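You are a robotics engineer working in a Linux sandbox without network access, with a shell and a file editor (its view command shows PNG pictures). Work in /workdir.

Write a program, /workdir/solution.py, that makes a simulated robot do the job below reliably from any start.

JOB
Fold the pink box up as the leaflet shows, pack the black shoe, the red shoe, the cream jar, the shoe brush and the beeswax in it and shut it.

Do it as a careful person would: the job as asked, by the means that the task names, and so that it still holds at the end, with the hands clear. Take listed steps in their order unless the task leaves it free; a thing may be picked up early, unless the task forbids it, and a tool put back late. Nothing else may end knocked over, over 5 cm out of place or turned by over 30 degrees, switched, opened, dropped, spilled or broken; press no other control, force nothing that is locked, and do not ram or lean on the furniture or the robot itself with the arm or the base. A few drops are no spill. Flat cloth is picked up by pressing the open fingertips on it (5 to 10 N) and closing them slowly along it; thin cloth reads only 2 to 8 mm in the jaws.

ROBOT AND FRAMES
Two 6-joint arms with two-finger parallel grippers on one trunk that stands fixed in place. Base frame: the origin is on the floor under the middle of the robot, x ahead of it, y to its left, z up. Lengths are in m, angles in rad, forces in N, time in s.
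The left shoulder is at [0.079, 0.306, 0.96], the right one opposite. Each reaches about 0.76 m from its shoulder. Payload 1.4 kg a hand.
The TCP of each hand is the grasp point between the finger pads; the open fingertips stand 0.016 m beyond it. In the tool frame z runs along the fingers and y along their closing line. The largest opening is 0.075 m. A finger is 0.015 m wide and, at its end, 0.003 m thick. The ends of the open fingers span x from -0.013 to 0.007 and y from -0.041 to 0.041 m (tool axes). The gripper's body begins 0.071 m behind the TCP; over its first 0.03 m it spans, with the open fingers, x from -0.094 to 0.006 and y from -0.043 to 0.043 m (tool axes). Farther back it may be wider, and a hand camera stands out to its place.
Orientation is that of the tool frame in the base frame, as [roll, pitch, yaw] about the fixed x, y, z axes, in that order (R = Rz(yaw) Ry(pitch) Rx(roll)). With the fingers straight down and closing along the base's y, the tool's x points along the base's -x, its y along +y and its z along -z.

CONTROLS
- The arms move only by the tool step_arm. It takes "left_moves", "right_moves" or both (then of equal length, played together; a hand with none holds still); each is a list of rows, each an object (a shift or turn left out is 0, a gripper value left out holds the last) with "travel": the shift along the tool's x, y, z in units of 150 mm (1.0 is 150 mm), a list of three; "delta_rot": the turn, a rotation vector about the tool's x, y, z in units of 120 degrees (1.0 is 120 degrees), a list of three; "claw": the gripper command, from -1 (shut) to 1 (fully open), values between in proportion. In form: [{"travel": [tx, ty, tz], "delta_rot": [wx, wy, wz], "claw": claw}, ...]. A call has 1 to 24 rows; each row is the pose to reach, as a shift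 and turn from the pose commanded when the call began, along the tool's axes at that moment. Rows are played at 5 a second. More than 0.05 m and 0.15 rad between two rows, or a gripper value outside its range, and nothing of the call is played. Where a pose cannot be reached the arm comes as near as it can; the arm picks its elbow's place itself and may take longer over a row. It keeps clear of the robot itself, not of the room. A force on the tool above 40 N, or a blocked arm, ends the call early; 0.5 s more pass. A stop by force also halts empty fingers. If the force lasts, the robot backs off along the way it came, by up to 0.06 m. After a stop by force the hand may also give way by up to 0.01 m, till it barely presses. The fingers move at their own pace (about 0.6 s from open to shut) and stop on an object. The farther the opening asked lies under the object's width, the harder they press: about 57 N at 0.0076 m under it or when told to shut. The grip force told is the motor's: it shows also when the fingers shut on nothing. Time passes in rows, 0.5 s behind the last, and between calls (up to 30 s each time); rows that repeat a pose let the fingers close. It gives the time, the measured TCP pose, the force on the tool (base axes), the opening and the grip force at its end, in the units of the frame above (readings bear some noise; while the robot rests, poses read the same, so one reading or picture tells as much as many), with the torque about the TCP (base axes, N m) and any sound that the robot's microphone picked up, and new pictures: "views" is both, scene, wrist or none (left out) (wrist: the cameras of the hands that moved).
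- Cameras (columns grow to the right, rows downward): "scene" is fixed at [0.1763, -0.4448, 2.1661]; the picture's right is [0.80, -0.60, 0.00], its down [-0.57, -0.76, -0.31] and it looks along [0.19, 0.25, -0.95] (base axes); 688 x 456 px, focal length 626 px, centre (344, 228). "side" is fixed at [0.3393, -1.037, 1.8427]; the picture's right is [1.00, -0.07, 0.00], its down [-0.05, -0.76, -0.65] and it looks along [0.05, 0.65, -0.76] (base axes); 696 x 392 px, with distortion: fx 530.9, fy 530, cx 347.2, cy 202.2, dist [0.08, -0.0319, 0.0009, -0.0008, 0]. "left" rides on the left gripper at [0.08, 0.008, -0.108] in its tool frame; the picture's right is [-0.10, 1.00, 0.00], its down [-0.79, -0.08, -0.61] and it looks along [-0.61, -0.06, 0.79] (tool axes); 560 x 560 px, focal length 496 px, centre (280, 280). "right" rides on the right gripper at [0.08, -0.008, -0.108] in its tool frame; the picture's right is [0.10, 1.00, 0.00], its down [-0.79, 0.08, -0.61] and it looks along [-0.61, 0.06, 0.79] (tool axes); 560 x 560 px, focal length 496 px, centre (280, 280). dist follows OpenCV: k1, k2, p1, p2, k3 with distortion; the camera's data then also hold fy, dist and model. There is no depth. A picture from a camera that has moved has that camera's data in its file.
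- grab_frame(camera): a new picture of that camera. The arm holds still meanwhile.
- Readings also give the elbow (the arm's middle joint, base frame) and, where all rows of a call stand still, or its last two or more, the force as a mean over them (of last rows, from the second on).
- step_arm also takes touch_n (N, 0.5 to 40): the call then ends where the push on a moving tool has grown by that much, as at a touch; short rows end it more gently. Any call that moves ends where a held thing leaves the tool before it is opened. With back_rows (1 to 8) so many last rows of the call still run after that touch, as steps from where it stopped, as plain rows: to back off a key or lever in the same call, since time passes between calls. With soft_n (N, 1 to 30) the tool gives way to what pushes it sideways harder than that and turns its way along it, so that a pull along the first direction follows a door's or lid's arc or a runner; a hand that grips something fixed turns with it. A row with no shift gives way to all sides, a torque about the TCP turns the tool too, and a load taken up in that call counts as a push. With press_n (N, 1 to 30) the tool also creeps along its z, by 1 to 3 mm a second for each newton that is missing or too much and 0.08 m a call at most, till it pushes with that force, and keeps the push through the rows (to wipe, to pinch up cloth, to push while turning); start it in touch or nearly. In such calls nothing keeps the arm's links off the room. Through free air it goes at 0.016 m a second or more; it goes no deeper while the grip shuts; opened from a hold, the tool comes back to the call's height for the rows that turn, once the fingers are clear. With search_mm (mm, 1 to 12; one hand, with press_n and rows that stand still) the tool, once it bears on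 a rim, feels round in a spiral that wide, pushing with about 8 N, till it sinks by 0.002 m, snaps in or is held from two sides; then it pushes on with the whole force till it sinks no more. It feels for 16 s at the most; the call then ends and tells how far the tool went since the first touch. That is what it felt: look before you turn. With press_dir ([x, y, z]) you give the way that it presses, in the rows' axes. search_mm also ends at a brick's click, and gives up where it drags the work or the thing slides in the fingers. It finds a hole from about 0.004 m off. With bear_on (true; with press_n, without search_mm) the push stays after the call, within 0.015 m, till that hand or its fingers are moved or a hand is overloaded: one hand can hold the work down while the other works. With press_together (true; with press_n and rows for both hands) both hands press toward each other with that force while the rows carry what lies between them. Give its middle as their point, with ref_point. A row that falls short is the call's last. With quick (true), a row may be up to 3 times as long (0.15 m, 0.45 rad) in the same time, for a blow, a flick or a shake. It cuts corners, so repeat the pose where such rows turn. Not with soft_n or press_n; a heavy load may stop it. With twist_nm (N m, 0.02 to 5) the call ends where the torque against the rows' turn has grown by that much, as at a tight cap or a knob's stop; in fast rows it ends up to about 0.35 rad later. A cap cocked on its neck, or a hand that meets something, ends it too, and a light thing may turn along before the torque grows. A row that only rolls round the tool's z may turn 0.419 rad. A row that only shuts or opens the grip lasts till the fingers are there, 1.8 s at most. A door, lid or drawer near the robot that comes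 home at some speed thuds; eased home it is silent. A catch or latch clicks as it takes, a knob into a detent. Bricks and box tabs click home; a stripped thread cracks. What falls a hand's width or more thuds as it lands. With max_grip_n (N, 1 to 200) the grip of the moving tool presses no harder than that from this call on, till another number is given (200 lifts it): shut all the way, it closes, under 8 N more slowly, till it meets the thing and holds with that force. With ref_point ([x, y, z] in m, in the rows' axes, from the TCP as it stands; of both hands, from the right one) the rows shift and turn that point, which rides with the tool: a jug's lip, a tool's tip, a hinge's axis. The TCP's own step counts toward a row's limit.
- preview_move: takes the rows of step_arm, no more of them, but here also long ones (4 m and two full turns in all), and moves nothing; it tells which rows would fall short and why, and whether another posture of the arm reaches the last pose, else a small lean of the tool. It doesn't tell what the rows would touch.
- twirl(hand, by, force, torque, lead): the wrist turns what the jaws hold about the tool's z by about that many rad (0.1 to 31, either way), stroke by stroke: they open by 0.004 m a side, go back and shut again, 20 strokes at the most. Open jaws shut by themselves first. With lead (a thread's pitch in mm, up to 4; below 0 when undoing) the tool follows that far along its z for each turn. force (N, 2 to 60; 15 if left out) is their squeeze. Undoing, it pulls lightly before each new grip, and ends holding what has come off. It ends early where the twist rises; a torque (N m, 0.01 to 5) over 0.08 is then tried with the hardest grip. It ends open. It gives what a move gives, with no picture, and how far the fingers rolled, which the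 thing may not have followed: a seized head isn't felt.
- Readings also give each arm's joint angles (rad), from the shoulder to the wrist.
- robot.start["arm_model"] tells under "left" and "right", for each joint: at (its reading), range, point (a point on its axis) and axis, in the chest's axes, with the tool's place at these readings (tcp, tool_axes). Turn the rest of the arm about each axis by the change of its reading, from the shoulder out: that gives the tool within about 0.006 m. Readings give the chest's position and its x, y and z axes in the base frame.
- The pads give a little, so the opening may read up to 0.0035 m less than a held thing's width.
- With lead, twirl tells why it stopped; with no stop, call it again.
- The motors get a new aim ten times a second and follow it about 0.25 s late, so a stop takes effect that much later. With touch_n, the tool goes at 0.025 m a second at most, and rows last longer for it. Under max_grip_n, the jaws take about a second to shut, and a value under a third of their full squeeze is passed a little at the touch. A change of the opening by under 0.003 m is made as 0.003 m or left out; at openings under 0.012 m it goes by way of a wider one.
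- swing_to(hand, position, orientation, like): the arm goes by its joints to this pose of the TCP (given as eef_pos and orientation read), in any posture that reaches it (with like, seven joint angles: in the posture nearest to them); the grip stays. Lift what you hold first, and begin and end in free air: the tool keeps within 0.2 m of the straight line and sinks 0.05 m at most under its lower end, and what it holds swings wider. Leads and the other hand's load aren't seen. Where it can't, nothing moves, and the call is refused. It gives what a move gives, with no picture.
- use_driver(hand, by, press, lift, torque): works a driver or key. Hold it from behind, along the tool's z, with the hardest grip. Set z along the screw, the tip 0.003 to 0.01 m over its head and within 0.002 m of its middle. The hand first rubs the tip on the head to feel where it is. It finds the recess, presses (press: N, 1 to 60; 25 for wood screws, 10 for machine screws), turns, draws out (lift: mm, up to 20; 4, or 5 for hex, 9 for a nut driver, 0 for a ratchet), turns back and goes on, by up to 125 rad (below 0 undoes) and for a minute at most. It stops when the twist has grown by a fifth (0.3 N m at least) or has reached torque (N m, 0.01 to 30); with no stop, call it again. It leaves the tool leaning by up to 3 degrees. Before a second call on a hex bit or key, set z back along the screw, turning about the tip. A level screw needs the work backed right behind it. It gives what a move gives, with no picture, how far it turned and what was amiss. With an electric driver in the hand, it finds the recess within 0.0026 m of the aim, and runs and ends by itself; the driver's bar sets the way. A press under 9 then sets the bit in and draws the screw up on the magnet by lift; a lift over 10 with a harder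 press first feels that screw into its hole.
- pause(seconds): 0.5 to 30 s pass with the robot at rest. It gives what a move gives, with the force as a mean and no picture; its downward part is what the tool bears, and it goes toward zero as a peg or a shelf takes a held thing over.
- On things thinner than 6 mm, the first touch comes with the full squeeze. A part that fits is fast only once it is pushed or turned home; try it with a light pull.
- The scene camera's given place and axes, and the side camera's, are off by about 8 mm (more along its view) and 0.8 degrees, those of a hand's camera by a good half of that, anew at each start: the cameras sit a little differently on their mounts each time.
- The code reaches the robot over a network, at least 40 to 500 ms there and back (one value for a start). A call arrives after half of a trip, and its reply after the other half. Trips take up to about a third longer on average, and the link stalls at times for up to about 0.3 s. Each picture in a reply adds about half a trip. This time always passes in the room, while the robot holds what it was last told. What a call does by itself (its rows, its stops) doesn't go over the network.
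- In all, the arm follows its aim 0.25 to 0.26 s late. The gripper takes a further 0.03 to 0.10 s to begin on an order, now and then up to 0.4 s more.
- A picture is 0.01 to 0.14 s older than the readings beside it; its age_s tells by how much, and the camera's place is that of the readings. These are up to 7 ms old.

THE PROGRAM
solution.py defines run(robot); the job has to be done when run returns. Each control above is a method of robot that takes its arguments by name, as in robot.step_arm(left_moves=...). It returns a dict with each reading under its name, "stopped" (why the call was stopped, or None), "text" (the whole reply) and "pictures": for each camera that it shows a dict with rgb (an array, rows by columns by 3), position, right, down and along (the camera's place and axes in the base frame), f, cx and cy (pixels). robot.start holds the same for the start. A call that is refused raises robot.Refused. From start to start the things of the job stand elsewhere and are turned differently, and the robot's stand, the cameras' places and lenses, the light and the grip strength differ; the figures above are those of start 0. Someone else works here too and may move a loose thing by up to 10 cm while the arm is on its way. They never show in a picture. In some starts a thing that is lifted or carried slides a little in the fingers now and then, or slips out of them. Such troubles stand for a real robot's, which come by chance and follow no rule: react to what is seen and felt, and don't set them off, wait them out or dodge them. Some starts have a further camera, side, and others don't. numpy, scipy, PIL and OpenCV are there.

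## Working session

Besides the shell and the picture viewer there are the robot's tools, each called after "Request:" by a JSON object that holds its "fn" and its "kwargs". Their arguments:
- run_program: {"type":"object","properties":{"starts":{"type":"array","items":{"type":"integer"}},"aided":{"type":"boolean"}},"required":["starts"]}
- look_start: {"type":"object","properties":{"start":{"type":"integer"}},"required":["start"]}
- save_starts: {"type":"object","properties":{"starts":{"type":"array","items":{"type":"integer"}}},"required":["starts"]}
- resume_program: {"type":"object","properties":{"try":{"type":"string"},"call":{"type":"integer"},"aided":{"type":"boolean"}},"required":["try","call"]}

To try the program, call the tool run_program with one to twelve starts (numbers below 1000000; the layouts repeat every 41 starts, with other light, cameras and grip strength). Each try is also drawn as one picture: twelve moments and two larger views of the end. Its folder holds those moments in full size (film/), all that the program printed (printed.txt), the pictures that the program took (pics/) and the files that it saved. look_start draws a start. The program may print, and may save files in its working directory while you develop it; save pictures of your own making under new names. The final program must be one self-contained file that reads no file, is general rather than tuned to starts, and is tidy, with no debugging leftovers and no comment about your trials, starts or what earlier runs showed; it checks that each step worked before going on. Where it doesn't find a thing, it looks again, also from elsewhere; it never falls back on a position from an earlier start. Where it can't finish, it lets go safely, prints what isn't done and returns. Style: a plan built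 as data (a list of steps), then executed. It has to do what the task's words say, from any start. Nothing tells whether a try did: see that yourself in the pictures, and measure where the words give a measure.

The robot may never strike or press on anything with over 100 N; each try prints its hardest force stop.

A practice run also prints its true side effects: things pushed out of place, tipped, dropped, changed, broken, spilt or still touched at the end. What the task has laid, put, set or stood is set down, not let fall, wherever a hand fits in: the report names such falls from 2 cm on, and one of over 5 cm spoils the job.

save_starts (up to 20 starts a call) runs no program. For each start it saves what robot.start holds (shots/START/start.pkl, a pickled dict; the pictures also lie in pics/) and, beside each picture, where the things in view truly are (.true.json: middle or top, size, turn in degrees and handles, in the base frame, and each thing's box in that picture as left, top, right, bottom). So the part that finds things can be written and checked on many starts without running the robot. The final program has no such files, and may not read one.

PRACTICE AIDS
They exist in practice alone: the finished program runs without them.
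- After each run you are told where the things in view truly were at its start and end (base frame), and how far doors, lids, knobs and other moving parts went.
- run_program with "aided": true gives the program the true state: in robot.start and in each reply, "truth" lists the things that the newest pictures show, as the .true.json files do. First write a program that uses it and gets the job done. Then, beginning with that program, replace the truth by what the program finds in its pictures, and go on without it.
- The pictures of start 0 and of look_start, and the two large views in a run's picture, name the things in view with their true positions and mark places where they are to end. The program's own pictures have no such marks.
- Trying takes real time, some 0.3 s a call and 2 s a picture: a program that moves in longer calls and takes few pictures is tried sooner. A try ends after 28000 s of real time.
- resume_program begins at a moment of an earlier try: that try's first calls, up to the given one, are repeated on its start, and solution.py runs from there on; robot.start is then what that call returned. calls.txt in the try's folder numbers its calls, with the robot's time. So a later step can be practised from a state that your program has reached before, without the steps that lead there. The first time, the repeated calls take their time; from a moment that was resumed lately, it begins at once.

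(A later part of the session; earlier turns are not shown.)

```bash
cd /workdir && cat vdev.py | head -60; ls runs/095_start11 | head -80 | tr '\n' ' '; grep -n "" runs/095_start11/log.txt | grep -A8 -m1 "aside black" | cut -c1-150
```

```text
from dry import *
import json,glob
def start_view(n):
    s=pickle.load(open(f'shots/{n}/start.pkl','rb')); v=View('scene',s['pictures']['scene'])
    T={t['name']:t for t in json.load(open(f'shots/{n}/pics/000_scene.true.json'))['things']}
    return s,v,T
def saved_view(f):
    d=pickle.load(open(f,'rb'))
    v=View(d['camera'],dict(f=d['focal'],cx=d['centre'][0],cy=d['centre'][1],right=(1,0,0),down=(0,1,0),along=(0,0,1),position=(0,0,0),rgb=d['rgb']))
    v.mount,v.joints,v.gap=d['mount'],d['joints'],d['gap']
    W=World(); W.state,W.covariance=d['state'].copy(),d['cov'].copy()
    return v,W,d
def start_world(v,T):
    W=World(); t=T['pink box inside']; W.state[W.BOX]=t['top'][0]*1000,t['top'][1]*1000,t['yaw']
    W.covariance[W.BOX,W.BOX]=0.25,0.25,0.1
    st=W.search_box(v,40,4,grain=4); d=st[W.BOX]-W.state[W.BOX]
    st=W.state.copy(); st[W.MOUNT['scene'][:3]]=-v.mount[:3,:3].T@(W.box()[:3,:3]@(0,0,0)+np.r_[d[:2],0])
    return W,W.see_box(v,st,(5,4,3,2,2))
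def mont(I,cols,name='v/a.png'):
    I=[np.clip(i,0,255).astype(np.uint8) for i in I]; I=[i if i.ndim==3 else np.dstack([i]*3) for i in I]; I+=[I[0]*0]*(-len(I)%cols)
    cv2.imwrite(name,np.vstack([np.hstack(I[k:k+cols]) for k in range(0,len(I),cols)])[...,::-1])
def cal_view(n,Ws=[None]):
    if Ws[0] is None: Ws[0]=pickle.load(open('v/worlds.pkl','rb'))
    s,v,T=start_view(n); W=World(); W.state,W.covariance=Ws[0][n][0].copy(),Ws[0][n][1].copy(); return s,v,T,W
calls.txt ck_0038.pkl ck_0102.pkl ck_0134.pkl ck_0147.pkl ck_0159.pkl ck_0177.pkl ck_0194.pkl ck_0219.pkl ck_0238.pkl ck_0244.pkl ck_0250.pkl ck_0256.pkl ck_0281.pkl ck_0287.pkl ck_0293.pkl ck_0299.pkl ck_0300.pkl film film.png log.txt pics printed.txt solution.py view_0003.pkl view_0005.pkl view_0007.pkl view_0009.pkl view_0011.pkl view_0013.pkl view_0015.pkl view_0017.pkl view_0019.pkl view_0020.pkl view_0021.pkl view_0023.pkl view_0025.pkl view_0027.pkl view_0029.pkl view_0031.pkl view_0033.pkl view_0035.pkl view_0037.pkl view_0038.pkl view_0043.pkl view_0053.pkl view_0058.pkl view_0067.pkl view_0070.pkl view_0074.pkl view_0102.pkl view_0105.pkl view_0109.pkl view_0134.pkl view_0136.pkl view_0147.pkl view_0149.pkl view_0159.pkl view_0162.pkl view_0165.pkl view_0166.pkl view_0177.pkl view_0180.pkl view_0183.pkl view_0194.pkl view_0196.pkl view_0203.pkl view_0206.pkl view_0209.pkl view_0219.pkl view_0222.pkl view_0223.pkl view_0226.pkl view_0238.pkl view_0240.pkl view_0244.pkl view_0246.pkl view_0250.pkl view_0252.pkl view_0256.pkl 162:== aside black shoe 14 right [ 397.  216. -109.] [ 389. -429.    0.]
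163:  look black shoe 0.29 [-1. -4.  4.]
164:Setback: the black shoe is not where it was
165:    see 244 scene 0.93
166:  survey [ 430.3  -47.2 -111.9] SL89 SR87 FL90 FR90 BL92 BR90 | 419 -45 z742 yaw-112 t0  missing [] bla[12 -3] red[10  0] cre[9 0] sho[ 9 -1] bee[
167:CHECKPOINT 0244 call 244 t490 cpu20
168:== station [ 420.  -15. -150.] 0.35
169:== leg [ 430.3  -47.2 -111.9] [ 420.  -15. -150.] 9 of 9 right
170:== aside black shoe 14 right [ 397.  215. -109.] [ 389. -429.    0.]
```

```bash
cd /workdir && cat dry.py | head -30; cat > vdev.py <<'EOF'
import pickle,glob,json,sys,os
os.environ['OMP_NUM_THREADS']='1'
exec('\n'.join(l for f in sorted(glob.glob('/workdir/src/*.py')) for l in open(f).read().split('\n') if not l.endswith('#D')))
np.set_printoptions(precision=1,suppress=True,linewidth=200)
def start_view(n):
    s=pickle.load(open(f'shots/{n}/start.pkl','rb')); v=View('scene',s['pictures']['scene']); v.raw=s['pictures']['scene']['rgb']
    T={t['name']:t for t in json.load(open(f'shots/{n}/pics/000_scene.true.json'))['things']}
    return s,v,T
def saved_view(f):
    d=pickle.load(open(f,'rb')); rgb=d['rgb'] if 'rgb' in d else cv2.imdecode(d['png'],1)
    v=View(d['camera'],dict(f=d['focal'],cx=d['centre'][0],cy=d['centre'][1],right=(1,0,0),down=(0,1,0),along=(0,0,1),position=(0,0,0),rgb=rgb))
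    v.mount,v.joints,v.gap,v.raw=d['mount'],d['joints'],d['gap'],rgb
    W=World(); W.state,W.covariance=d['state'].copy(),d['cov'].copy()
    return v,W,d
def V(run,start,call): return saved_view(f'runs/{run:03d}_start{start}/view_{call:04d}.pkl')
def mont(I,cols,name='v/a.png',size=None):
    I=[np.clip(i,0,255).astype(np.uint8) for i in I]; I=[i if i.ndim==3 else np.dstack([i]*3) for i in I]
    size=size or I[0].shape[1::-1]; I=[cv2.resize(i,size,interpolation=cv2.INTER_AREA) if i.shape[1::-1]!=size else i for i in I]; I+=[I[0]*0]*(-len(I)%cols)
    cv2.imwrite(name,np.vstack([np.hstack(I[k:k+cols]) for k in range(0,len(I),cols)])[...,::-1])
def overlay(v,W,k=1):
    im=cv2.resize(v.raw,None,fx=k,fy=k,interpolation=cv2.INTER_CUBIC); tc=inverse(W.camera(v))
    for n,p in W.panels().items():
        pts=apply(tc@p,[(x,y,1.5) for x,y in PANELS[n][3]])
        if (pts[:,2]>20).all(): cv2.polylines(im,[np.round(((v.pixels(pts)+.5)*k-.5)*16).astype(np.int32)],True,(0,255,0),1,cv2.LINE_AA,4)
    return im
def crop(v,W,centre,half,k=3,im=None):
    c=v.pixels(apply(inverse(W.camera(v)),np.array(centre,float)))
    return cv2.resize(cv2.getRectSubPix(v.raw if im is None else im,(2*half,2*half),tuple(map(float,c))),None,fx=k,fy=k,interpolation=cv2.INTER_CUBIC)
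EOF
ls runs/095_start0/view_07*; python3 - <<'EOF'
from vdev import *
I=[]
for r,s,c in ((95,11,240),(95,18,54),(95,22,482)):
    v,W,d=V(r,s,c); I.append(v.raw)
f=[f for f in sorted(glob.glob('runs/095_start0/view_07*'))]
for g in f[-2:]:
    v,W,d=saved_view(g); print(v.camera); I.append(v.raw)
mont(I,3,size=(560,460))
EOF
```

```text
import pickle,sys,time
exec(''.join(open('src/'+f).read() for f in sorted(__import__('os').listdir('src')) if f.endswith('.py')))
np.set_printoptions(precision=1,suppress=True,linewidth=200)
class R: start=pickle.load(open('shots/18/start.pkl','rb'))
cell=Cell(R()); w=cell.world
def load(p):
    d=pickle.load(open(p,'rb')); w.__dict__.update(d['world']); cell.__dict__.update(d['extra']); return d
runs/095_start0/view_0701.pkl
runs/095_start0/view_0703.pkl
runs/095_start0/view_0707.pkl
runs/095_start0/view_0710.pkl
runs/095_start0/view_0723.pkl
runs/095_start0/view_0725.pkl
runs/095_start0/view_0729.pkl
runs/095_start0/view_0731.pkl
runs/095_start0/view_0735.pkl
runs/095_start0/view_0738.pkl
runs/095_start0/view_0750.pkl
runs/095_start0/view_0752.pkl
runs/095_start0/view_0756.pkl
left
scene
```

View /workdir/v/a.png

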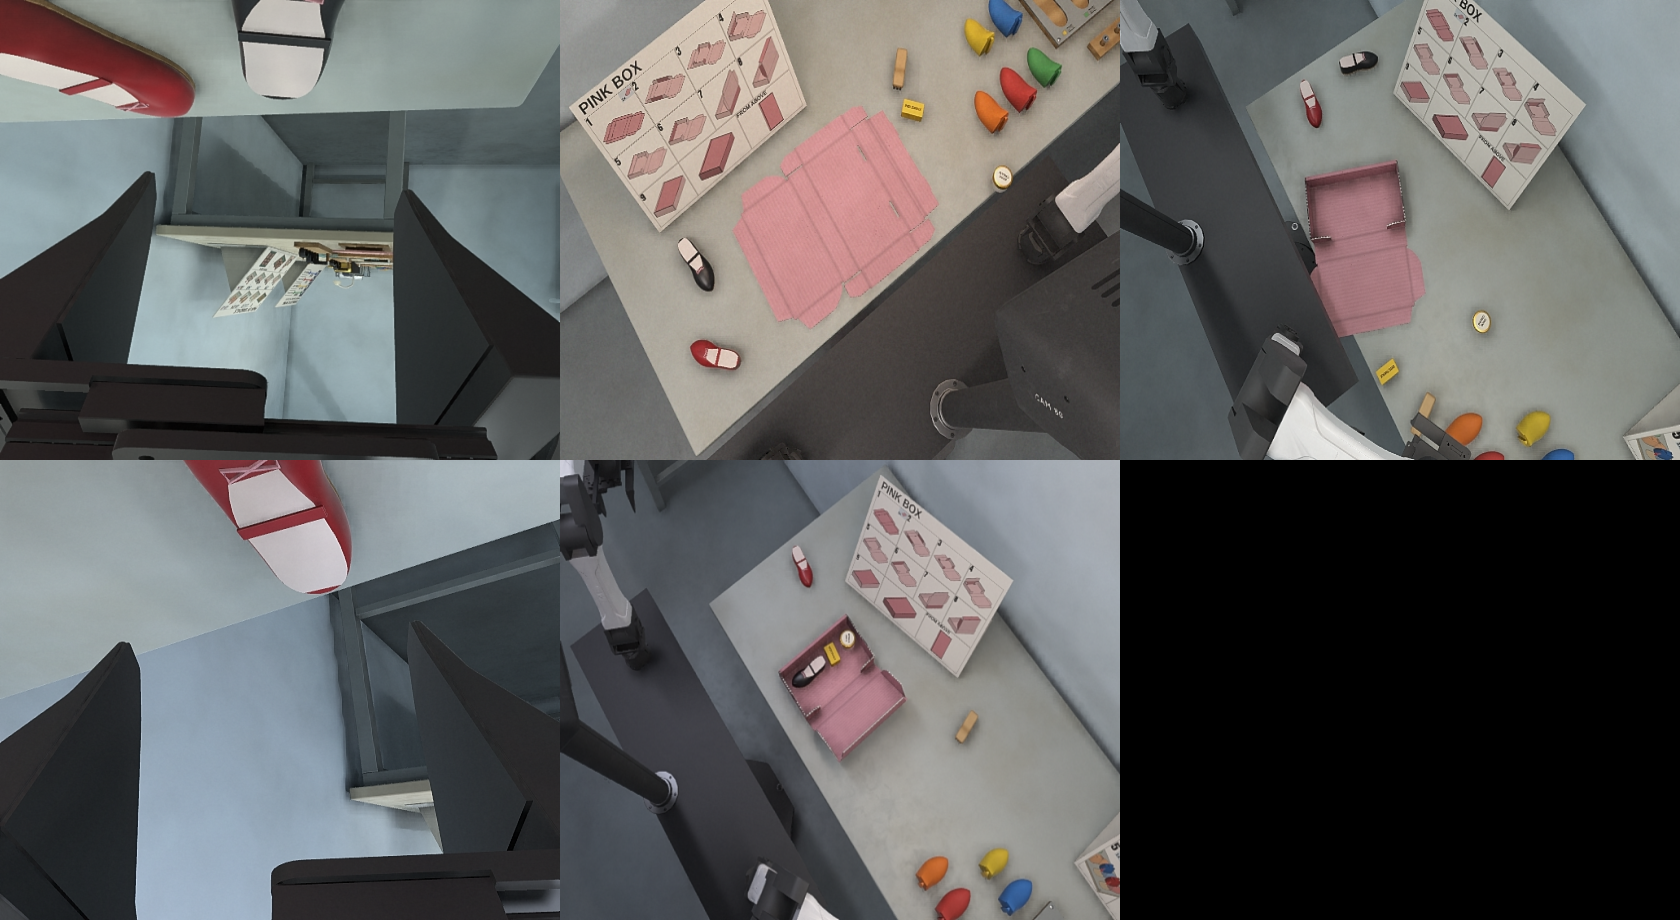

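```bash
cd /workdir && cat > t5.py <<'EOF'
from vdev import *
v,W,d=V(95,18,54)
for name in ('black shoe','red shoe'):
    s,p=see_thing(v,W,name,[{'black shoe':(470,288),'red shoe':(313,342)}[name]],20); print(name,s,place_of(p))
I=[]
c=(470,288,760)
I.append(crop(v,W,c,40,5))
for col in (LOOKS['black shoe'][0],INSOLE[0]):
    I.append(crop(v,W,c,40,5,(v.votes(col)*127+128).astype(np.uint8)))
print(see_table(v,W))
px=v.pixels(apply(inverse(W.camera(v)),np.array(c,float))).astype(int)
for dx,dy in((-8,-14),(-5,-8),(8,16),(10,20),(25,0)): print(np.round(v.tints[px[1]+dy,px[0]+dx],2).tolist())
mont(I,3)
EOF
python3 t5.py
```

```text
black shoe 0.37895697 [ 471.  283. -178.]
red shoe 0.4942363 [313. 340.  43.]
(np.float64(193.0), np.float64(455.0))
[0.019999999552965164, -0.009999999776482582, 1.25]
[0.03999999910593033, -0.009999999776482582, 0.6200000047683716]
[-0.0, -0.029999999329447746, 0.550000011920929]
[0.029999999329447746, -0.03999999910593033, 0.2800000011920929]
[0.0, 0.0, 0.8600000143051147]
```

View /workdir/v/a.png

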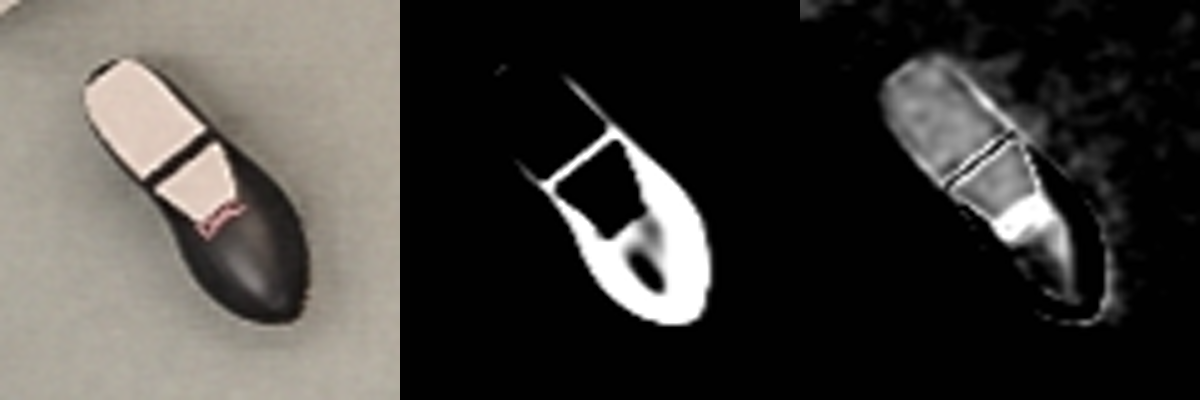

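```bash
cd /workdir && cat > t5.py <<'EOF'
from vdev import *
rows=[]
for n in range(60):
    s,v,T,W=cal_view(n) if False else (None,)*4
EOF
cat >> vdev.py <<'EOF'
def cal_view(n,Ws=[None]):
    if Ws[0] is None: Ws[0]=pickle.load(open('v/worlds.pkl','rb'))
    s,v,T=start_view(n); W=World(); W.state,W.covariance=Ws[0][n][0].copy(),Ws[0][n][1].copy(); return s,v,T,W
def true_pose(t,name):
    x,y,z=np.array(t['centre'])*1000; return shift(x,y,z-THINGS[name][2]/2)@rz(t['yaw']+(90 if 'shoe' in name[-4:] else 0))
EOF
cat > t5.py <<'EOF'
from vdev import *
rows=[]
for n in range(60):
    s,v,T,W=cal_view(n)
    for name in ('black shoe','red shoe'):
        if name not in T: continue
        c=np.array(T[name]['centre'][:2])*1000
        sc,p=see_thing(v,W,name,[c],20)
        if p is None: continue
        px=v.pixels(apply(inverse(W.camera(v))@p,[(-32,0,27),(30,0,22),(-32,45,0),(-32,-45,0)]))
        t=np.array([sample(v.tints[...,k],px) for k in range(3)]).T
        rows.append((n,name[0]=='b',sc,*t[0],*t[1],*t[2:].mean(0)))
R=np.array(rows,float); np.set_printoptions(precision=2)
for b in (1,0):
    print(np.percentile(R[R[:,1]==b][:,2:],[0,5,25,50,75,95,100],axis=0))
print(R[R[:,2]<0.5])
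EOF
python3 t5.py
```

```text
[[ 0.   -0.   -0.04  0.33 -0.03 -0.05  0.14 -0.03 -0.02  0.39]
 [ 0.01 -0.   -0.03  0.39 -0.02 -0.04  0.24 -0.01 -0.02  0.53]
 [ 0.18  0.01 -0.01  1.1  -0.01 -0.03  0.28 -0.01 -0.01  0.8 ]
 [ 0.44  0.04 -0.01  1.21  0.   -0.02  0.32 -0.   -0.01  0.89]
 [ 0.65  0.04  0.    1.31  0.01 -0.01  0.42  0.    0.    0.96]
 [ 0.73  0.05  0.01  1.46  0.03  0.    0.51  0.01  0.01  1.21]
 [ 0.75  0.06  0.02  1.56  0.03  0.01  1.43  0.02  0.03  1.44]]
[[ 0.01 -0.04 -0.04  0.22 -0.01 -0.06  0.2  -0.03 -0.03  0.25]
 [ 0.04  0.01 -0.01  0.83 -0.   -0.06  0.59 -0.02 -0.03  0.61]
 [ 0.39  0.04 -0.01  1.16  0.32 -0.05  0.76 -0.01 -0.01  0.81]
 [ 0.62  0.04 -0.01  1.23  0.42 -0.04  0.82 -0.   -0.01  0.91]
 [ 0.67  0.04 -0.    1.28  0.45 -0.03  0.89 -0.   -0.    0.98]
 [ 0.72  0.05  0.01  1.36  0.48 -0.01  1.06  0.01  0.01  1.21]
 [ 0.75  0.06  0.02  1.59  0.48 -0.01  1.35  0.02  0.02  1.58]]
[[ 3.    0.    0.09  0.05  0.01  1.3   0.12 -0.01  1.12  0.01  0.01  1.21]
 [ 6.    1.    0.43  0.05  0.01  1.29  0.03  0.01  0.51  0.    0.01  0.95]
 [ 7.    1.    0.42  0.03 -0.01  1.19 -0.01 -0.04  0.29 -0.   -0.02  1.21]
 [ 8.    1.    0.03 -0.   -0.03  0.91  0.01 -0.03  0.44 -0.   -0.02  1.2 ]
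 [ 8.    0.    0.32  0.01 -0.01  1.3   0.36 -0.04  0.97 -0.   -0.01  1.2 ]
 [ 9.    0.    0.1   0.04  0.01  1.28 -0.   -0.01  0.82 -0.01  0.01  0.94]
 [10.    1.    0.26  0.01 -0.    1.14 -0.03 -0.03  0.3  -0.03 -0.01  0.9 ]
 [10.    0.    0.19  0.01 -0.01  1.12  0.3  -0.06  0.69 -0.03 -0.01  0.88]
 [11.    1.    0.01  0.   -0.01  0.33  0.   -0.03  0.38  0.   -0.01  0.54]
 [13.    1.    0.29  0.04 -0.01  1.2   0.01 -0.02  0.32 -0.    0.    0.89]
 [14.    0.    0.05  0.04 -0.    1.24  0.01 -0.01  1.33 -0.   -0.01  0.89]
 [15.    1.    0.37  0.04 -0.01  1.37 -0.   -0.03  0.42 -0.01 -0.    1.02]
 [16.    1.    0.01  0.01 -0.01  1.41  0.   -0.02  1.11  0.01 -0.01  1.28]
 [18.    0.    0.46  0.02 -0.    1.19  0.44 -0.04  0.81 -0.01  0.    0.94]
 [19.    1.    0.   -0.   -0.01  0.43 -0.01 -0.01  0.22  0.01 -0.01  0.45]
 [19.    0.    0.21 -0.   -0.01  0.41  0.47 -0.05  0.62  0.01 -0.01  0.48]
 [20.    1.    0.08  0.02 -0.01  0.53  0.02  0.    0.41  0.01 -0.01  0.43]
 [20.    0.    0.03  0.02 -0.01  1.17  0.   -0.01  0.22 -0.01 -0.01  0.93]
 [21.    1.    0.03  0.01 -0.03  1.5   0.01  0.    0.14  0.   -0.02  0.84]
 [22.    1.    0.44  0.05 -0.    1.2  -0.01 -0.04  0.25 -0.   -0.    0.88]
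 [22.    0.    0.01  0.01 -0.01  0.35 -0.   -0.01  0.2   0.   -0.01  0.63]
 [24.    1.    0.2   0.02 -0.01  0.39 -0.01 -0.01  0.27  0.01 -0.    0.71]
 [24.    0.    0.35  0.04  0.    1.35  0.13 -0.02  0.57 -0.    0.    0.98]
 [27.    1.    0.38  0.03 -0.    1.06 -0.02 -0.04  0.25 -0.01 -0.01  0.79]
 [28.    1.    0.1   0.01 -0.01  1.36 -0.   -0.03  0.33  0.01 -0.02  1.16]
 [30.    1.    0.28  0.01 -0.01  1.44 -0.01 -0.04  0.29  0.01 -0.01  1.44]
 [32.    1.    0.04 -0.   -0.02  0.82 -0.   -0.02  0.31 -0.   -0.01  0.63]
 [35.    1.    0.29  0.03 -0.01  1.18  0.01 -0.03  0.52 -0.01 -0.01  0.86]
 [35.    0.    0.02  0.02 -0.02  1.   -0.   -0.03  1.35 -0.02 -0.02  0.81]
 [36.    1.    0.21  0.   -0.04  0.93  0.01 -0.05  0.42  0.   -0.02  1.1 ]
 [37.    1.    0.04  0.02  0.01  0.55 -0.   -0.    0.26 -0.01 -0.02  0.91]
 [37.    0.    0.26  0.04  0.01  0.98  0.26 -0.03  0.82 -0.   -0.    0.57]
 [39.    1.    0.28  0.04 -0.01  1.31  0.   -0.02  1.43 -0.   -0.01  0.88]
 [40.    0.    0.24  0.02 -0.01  1.59  0.48 -0.04  0.96  0.02 -0.01  1.58]
 [47.    1.    0.15  0.02 -0.01  1.29  0.   -0.03  0.4  -0.   -0.01  0.73]
 [49.    1.    0.28  0.   -0.03  0.91  0.03 -0.01  0.45 -0.   -0.02  0.89]
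 [50.    1.    0.43  0.03 -0.02  1.1  -0.01 -0.04  0.41 -0.01 -0.02  0.61]
 [50.    0.    0.07  0.03 -0.01  1.25 -0.01 -0.03  1.03 -0.01 -0.01  0.95]
 [51.    1.    0.05  0.01 -0.02  1.56  0.01 -0.02  0.25  0.   -0.02  0.97]
 [52.    1.    0.01  0.01  0.    0.34  0.03 -0.02  0.17  0.02 -0.01  0.39]
 [52.    0.    0.41  0.04 -0.    1.2   0.37 -0.02  0.8   0.   -0.01  0.68]
 [53.    1.    0.05  0.   -0.02  1.45 -0.01 -0.01  0.24  0.01 -0.02  0.98]
 [54.    1.    0.35  0.03 -0.01  1.1  -0.02 -0.04  0.28 -0.02 -0.02  0.56]
 [57.    1.    0.04  0.01 -0.01  1.43 -0.01 -0.02  0.25  0.   -0.01  0.95]
 [58.    1.    0.01 -0.   -0.01  0.37 -0.01 -0.02  0.24 -0.   -0.01  0.67]
 [58.    0.    0.07 -0.04 -0.04  0.22  0.33 -0.03  0.73 -0.01 -0.03  0.25]
 [59.    1.    0.42  0.04  0.02  1.3   0.01  0.    0.46 -0.01  0.02  0.92]]
```

```bash
cd /workdir && python3 - <<'EOF'
import re
p='src/d_things.py'; s=open(p).read()
s=s.replace("INSOLE = (((0.02, 0.14), (-0.09, 0.06), (0.4, 9)),","INSOLE = (((0.01, 0.14), (-0.09, 0.06), (0.55, 9)),")
s=s.replace('''"black shoe": (((-1, 0.1), (-1, 1), (-1, 0.52)), SHOE''','''"black shoe": (((-1, 0.1), (-1, 1), (-1, 0.56)), SHOE''')
old=s[s.index("    def share(votes, part):"):s.index("    best = (0.0, None)")]
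new='''    def share(votes, part):
        """The share of a part that has the votes, of as much of it as is in view; under half of it is too little."""
        part = (part / part.sum()).astype(np.float32)
        seen = 1 if in_view.all() else np.maximum(cv2.matchTemplate(in_view, part, cv2.TM_CCORR), 0.5)
        return cv2.matchTemplate(votes, part, cv2.TM_CCORR) / seen / 2 + 0.5

'''
s=s.replace(old,new)
s=s.replace('''    coloured, pale = (kind and from_above(view, world, view.votes(kind), centre[0] + steps, centre[1] + steps, height)
                      for kind in (colour, patch_colour))
''','''    in_view, coloured, pale = (from_above(view, world, image, centre[0] + steps, centre[1] + steps, height)
                               for image in (view.unhidden, view.votes(colour), view.votes(patch_colour or colour)))
''')
open(p,'w').write(s)
p='src/d_see.py'; s=open(p).read()
old=s[s.index("    @functools.lru_cache(8)"):s.index("def sample(")]
new='''    @functools.cached_property
    def unhidden(self):
        """For each pixel, 0 where the camera's own hand hides the table, and else 1."""
        hidden = np.zeros(self.bright.shape, np.uint8)
        if self.camera in HANDS:
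            finger = np.r_[FINGER, [(-94, 0, -40), (-94, 24, -40), (6.6, 24, -40), (6.6, 24, -70)]] + (0, self.gap / 2, 0)
            for part in (finger, finger * (1, -1, 1), grid((-120, 8), (-70, 70), (-56, -70))):
                cv2.fillConvexPoly(hidden, self.hull(apply(inverse(self.mount), part)), 1)
        return 1 - ((cv2.dilate(hidden, np.ones((61, 61))) > 0) & (self.tints[..., 2] < 0.55)).astype(np.float32)

    @functools.lru_cache(8)
    def votes(self, colour):
        """For each pixel that shows the table, 1 where it has a colour and -1 where it has not."""
        low, high = np.array(colour, np.float32).T
        return np.clip(np.minimum(self.tints - low, high - self.tints) / np.float32([0.02, 0.03, 0.1]), -1, 1).min(2) * self.unhidden


'''
s=s.replace(old,new); open(p,'w').write(s)
EOF
cat > t5.py <<'EOF'
from vdev import *
L=pickle.load(open('v/layouts.pkl','rb'))
def best_false(v,W,name,c,near,left):
    tiles=grid(np.arange(near+90,800,180),np.arange(left-90,-720,-180)); out=[]
    for t in tiles:
        s,p=match_thing(v,W,name,t,94,range(0,LOOKS[name][3],15),2.0,0)
        if p is not None and (c is None or length(p[:2,3]-c)>70): out.append((s,p))
    if not out: return 0,None
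    s,p=max(out,key=lambda o:o[0]); return see_thing(v,W,name,[p[:2,3]],6)
res={n:[] for n in THINGS}
for n in range(0,60,2):
    s,v,T,W=cal_view(n); near,left=L[n][:2]
    for name in THINGS:
        if name not in T: continue
        c=np.array(T[name]['centre'][:2])*1000
        sc,p=see_thing(v,W,name,[c],20); f,q=best_false(v,W,name,c,near,left)
        res[name].append((sc,f))
        if f>0.3 and 'shoe' in name[-4:]: print(n,name,round(sc,2),round(f,2),place_of(q),near,left)
np.set_printoptions(precision=2)
for n,r in res.items(): r=np.array(r); print(n,np.sort(r[:,0]),'\n   false',np.sort(r[:,1])[-8:])
EOF
time python3 t5.py
```

```text
0 black shoe 0.61 0.34 [ 378. -583.  176.] 291.0 355.0
4 black shoe 0.64 0.4 [ 266. -381. -118.] 155.0 313.0
6 red shoe 0.71 0.36 [ 437. -706. -159.] 285.0 303.0
12 black shoe 0.57 0.34 [ 541. -687.  -88.] 175.0 357.0
30 black shoe 0.39 0.32 [ 384. -279.  -11.] 187.0 405.0
48 red shoe 0.68 0.31 [ 412. -702.  126.] 239.0 305.0
black shoe [0.   0.   0.01 0.03 0.08 0.12 0.14 0.19 0.3  0.36 0.38 0.39 0.42 0.44 0.51 0.53 0.54 0.57 0.6  0.61 0.62 0.62 0.64 0.64 0.64 0.65 0.71 0.71 0.73 0.74] 
   false [0.29 0.29 0.3  0.3  0.32 0.34 0.34 0.4 ]
red shoe [0.   0.01 0.03 0.06 0.07 0.08 0.26 0.32 0.36 0.42 0.46 0.57 0.58 0.58 0.6  0.62 0.63 0.64 0.64 0.65 0.68 0.69 0.69 0.7  0.71 0.72 0.72 0.72 0.74 0.75] 
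   false [0.25 0.25 0.26 0.27 0.28 0.29 0.31 0.36]
cream jar [0.   0.21 0.38 0.44 0.47 0.47 0.48 0.49 0.49 0.5  0.51 0.53 0.53 0.54 0.56 0.56 0.56 0.58 0.59 0.59 0.62 0.64 0.65 0.65 0.68 0.68 0.69 0.71 0.73 0.74] 
   false [0.2  0.21 0.21 0.21 0.22 0.25 0.25 0.25]
shoe brush [0.   0.   0.16 0.34 0.5  0.78 0.83 0.83 0.83 0.83 0.83 0.84 0.84 0.84 0.84 0.84 0.84 0.84 0.84 0.85 0.85 0.85 0.85 0.85 0.85 0.86 0.86 0.87 0.87 0.87] 
   false [0.19 0.19 0.2  0.25 0.4  0.45 0.45 0.77]
beeswax [0.07 0.11 0.36 0.47 0.49 0.51 0.63 0.75 0.76 0.77 0.78 0.78 0.78 0.79 0.79 0.8  0.8  0.8  0.81 0.81 0.82 0.83 0.83 0.83 0.85 0.85 0.85 0.86 0.86 0.86] 
   false [0.46 0.46 0.46 0.47 0.47 0.48 0.55 0.58]
real	1m1.200s
user	1m0.950s
sys	0m0.192s
```

```bash
cd /workdir && ls runs/095_start22/film; sed -n '466,476p' runs/095_start22/calls.txt | cut -c1-100; grep -h "tilt\|under\| 34 \| top \| back \|DO back" runs/095_start0/log.txt | grep -v ear | cut -c1-150; python3 - <<'EOF'
import cv2,glob,numpy as np
F=sorted(glob.glob('/workdir/runs/095_start22/film/*'))
print([(f[-22:],cv2.imread(f).shape) for f in F][-6:])
EOF
```

```text
00_0s.png
01_48s.png
02_117s.png
03_265s.png
04_402s.png
05_509s.png
06_599s.png
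07_693s.png
08_855s.png
09_1004s.png
10_1139s.png
11_1226s.png
466 845.6 s step_arm
467 845.8 s grab_frame
468 847.5 s step_arm
469 849.1 s step_arm
470 851.0 s step_arm
471 854.5 s step_arm
472 856.2 s step_arm
473 860.1 s step_arm
474 863.8 s pause
475 866.7 s step_arm
476 868.0 s step_arm
  89 34 tip [-26.3  29.6] P [-1.4 -0.1  0.6] g75 SL4
  186 34 tip [36.8 15.4] P [-10.1   0.6   2.5] g75 SL75 SR25 FL-7 BL-8
== STAGE 4 raise the back wall with the lid
== DO back wall score 18 at [ 438.4  -31.4 -150.1] LidStroke r{sense1, along-60, pitch-30} Pinch l{}
  425 tilt miss [1.4 1.  0.8] P [ 0.1 -0.4 -0.5] g9 SL88 FL90 BL90 FW90 WT79 IW102
  431 under tip [196.1   8.9] P [-0.1 -0.1 -0.1] g0 SL88 FL90 BL90 FW90 WT79 IW102
  432 34 tip [170.   96.4] P [-1.6  0.1  0.4] g0 SL88 FL90 BL90 FW90 WT79 IW102 LID10
  434 top tip [-18.8 184. ] P [-1.1  0.6 -1.2] g0 SL88 FL90 BL90 FW90 WT79 IW101 LID11 FLAP2
  437 back tip [150.4 166.5] P [-0.1  0.2 -0.3] g0 SL88 FL90 BL90 FW90 WT79 IW102
[('art22/film/06_599s.png', (400, 640, 3)), ('art22/film/07_693s.png', (400, 640, 3)), ('art22/film/08_855s.png', (400, 640, 3)), ('rt22/film/09_1004s.png', (400, 640, 3)), ('rt22/film/10_1139s.png', (400, 640, 3)), ('rt22/film/11_1226s.png', (400, 640, 3))]
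```

```bash
cd /workdir && python3 - <<'EOF'
from vdev import *
I=[cv2.imread('runs/095_start22/film/08_855s.png')[...,::-1],cv2.imread('runs/095_start22/film/09_1004s.png')[...,::-1]]
v,W,d=V(95,22,467); I.append(overlay(v,W)[::-1,::-1])
v,W,d=V(95,22,482); I.append(overlay(v,W)); print(see_table(v,W))
mont(I,2,size=(640,440))
EOF
```

```text
(np.float64(185.0), np.float64(255.0))
```

View /workdir/v/a.png

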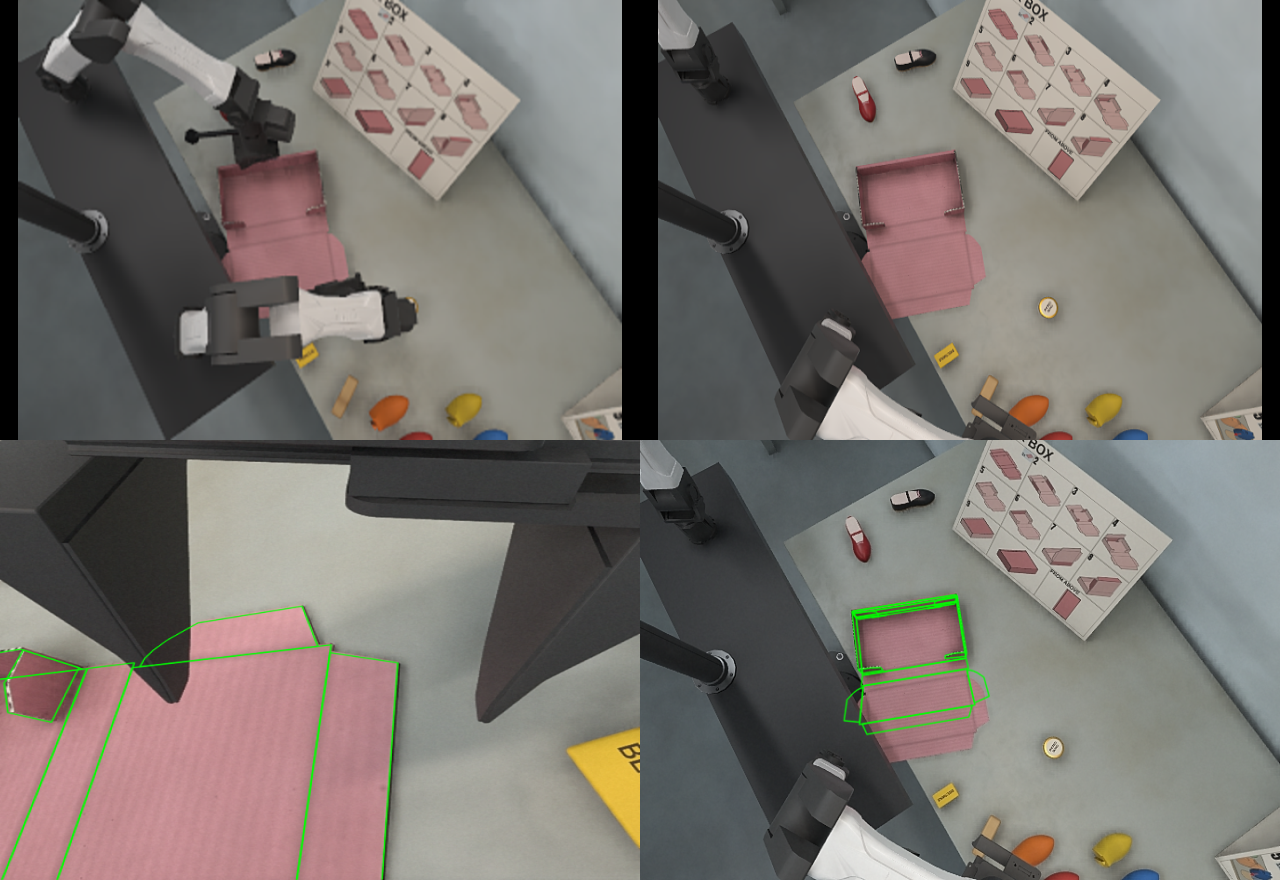

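```bash
cd /workdir && grep -A2 -m1 "slipped off" runs/095_start22/log.txt | cut -c1-150; cat > t6.py <<'EOF'
from vdev import *
I=[]
for f in sorted(glob.glob('runs/095_start*/view_*.pkl')):
    d=pickle.load(open(f,'rb'))
    if d['camera']=='scene' or d['gap']>50 or d['gap']<20: continue
    held=[n for n in THINGS if n in d['seen'] and d['truth'][n]['centre'][2]>0.785]
    if not held: continue
    v,W,d=saved_view(f); n=held[0]; c=np.array(d['truth'][n]['centre'])*1000
    s,p=see_thing(v,W,n,[c[:2]],26,c[2]-THINGS[n][2]/2-TABLE); print(f[-22:],n,'%.2f'%s,None if p is None else place_of(p)-(*c[:2],d['truth'][n]['yaw']))
    I.append(v.raw[::-1,::-1])
mont(I[:8],4,size=(360,360))
EOF
python3 t6.py
```

```text
Setback: the right side slipped off the finger
    see 176 scene 0.94
  survey [ 393.4 -107.8   99.3] SL40 SR-2 | 398 -110 z742 yaw99 t0 SL39 missing ['shoe brush'] bla[-3  1] red[-2  0] cre[-1  0] bee[-3  0] sho[-2  0]
5_start0/view_0331.pkl black shoe 0.34 [-1.  2. 90.]
5_start0/view_0553.pkl black shoe 0.41 [-1.  2. 90.]
5_start0/view_0573.pkl cream jar 0.45 [ -2.   4. -32.]
_start11/view_0269.pkl red shoe 0.66 [ 8.  3. 89.]
_start18/view_0450.pkl red shoe 0.53 [ 7.  5. 90.]
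_start22/view_0455.pkl beeswax 0.93 [ -3.  -1. 178.]
```

View /workdir/v/a.png

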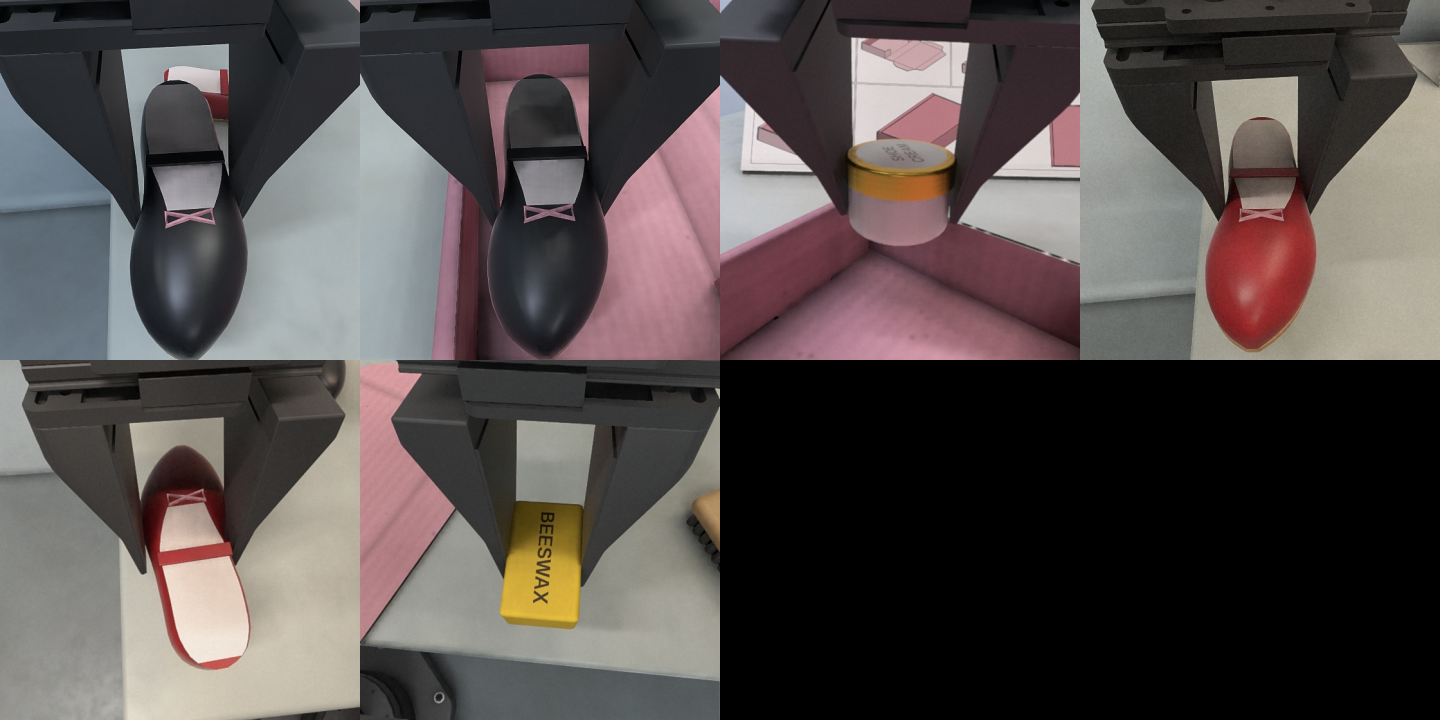

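```bash
cd /workdir && python3 - <<'EOF'
from vdev import *
v,W,d=V(95,22,176)
print(W.angle('right side'),np.sqrt(np.diag(W.covariance))[3:17])
find_box(W,v); print(W.angles())
c=apply(W.box(),(121,0,0))
mont([crop(v,W,c,70,4),crop(v,W,c,70,4,overlay(v,W)),crop(v,W,c,70,4,(v.card_votes*127+128).astype(np.uint8))],3)
EOF
```

```text
0.0 [ 0.1  0.1  0.1  0.1  0.1  0.1  1.   0.1  0.1  0.1 15.   0.1  0.1  0.1]
{'front wall': np.float64(0.0), 'wall top': np.float64(0.0), 'inner wall': np.float64(0.0), 'back wall': np.float64(0.0), 'lid': np.float64(0.0), 'lid flap': np.float64(0.0), 'left side': np.float64(39.65797269551407), 'left front ear': np.float64(0.0), 'left back ear': np.float64(0.0), 'left wing': np.float64(0.0), 'right side': np.float64(-1.667131801848048), 'right front ear': np.float64(0.0), 'right back ear': np.float64(0.0), 'right wing': np.float64(0.0)}
```

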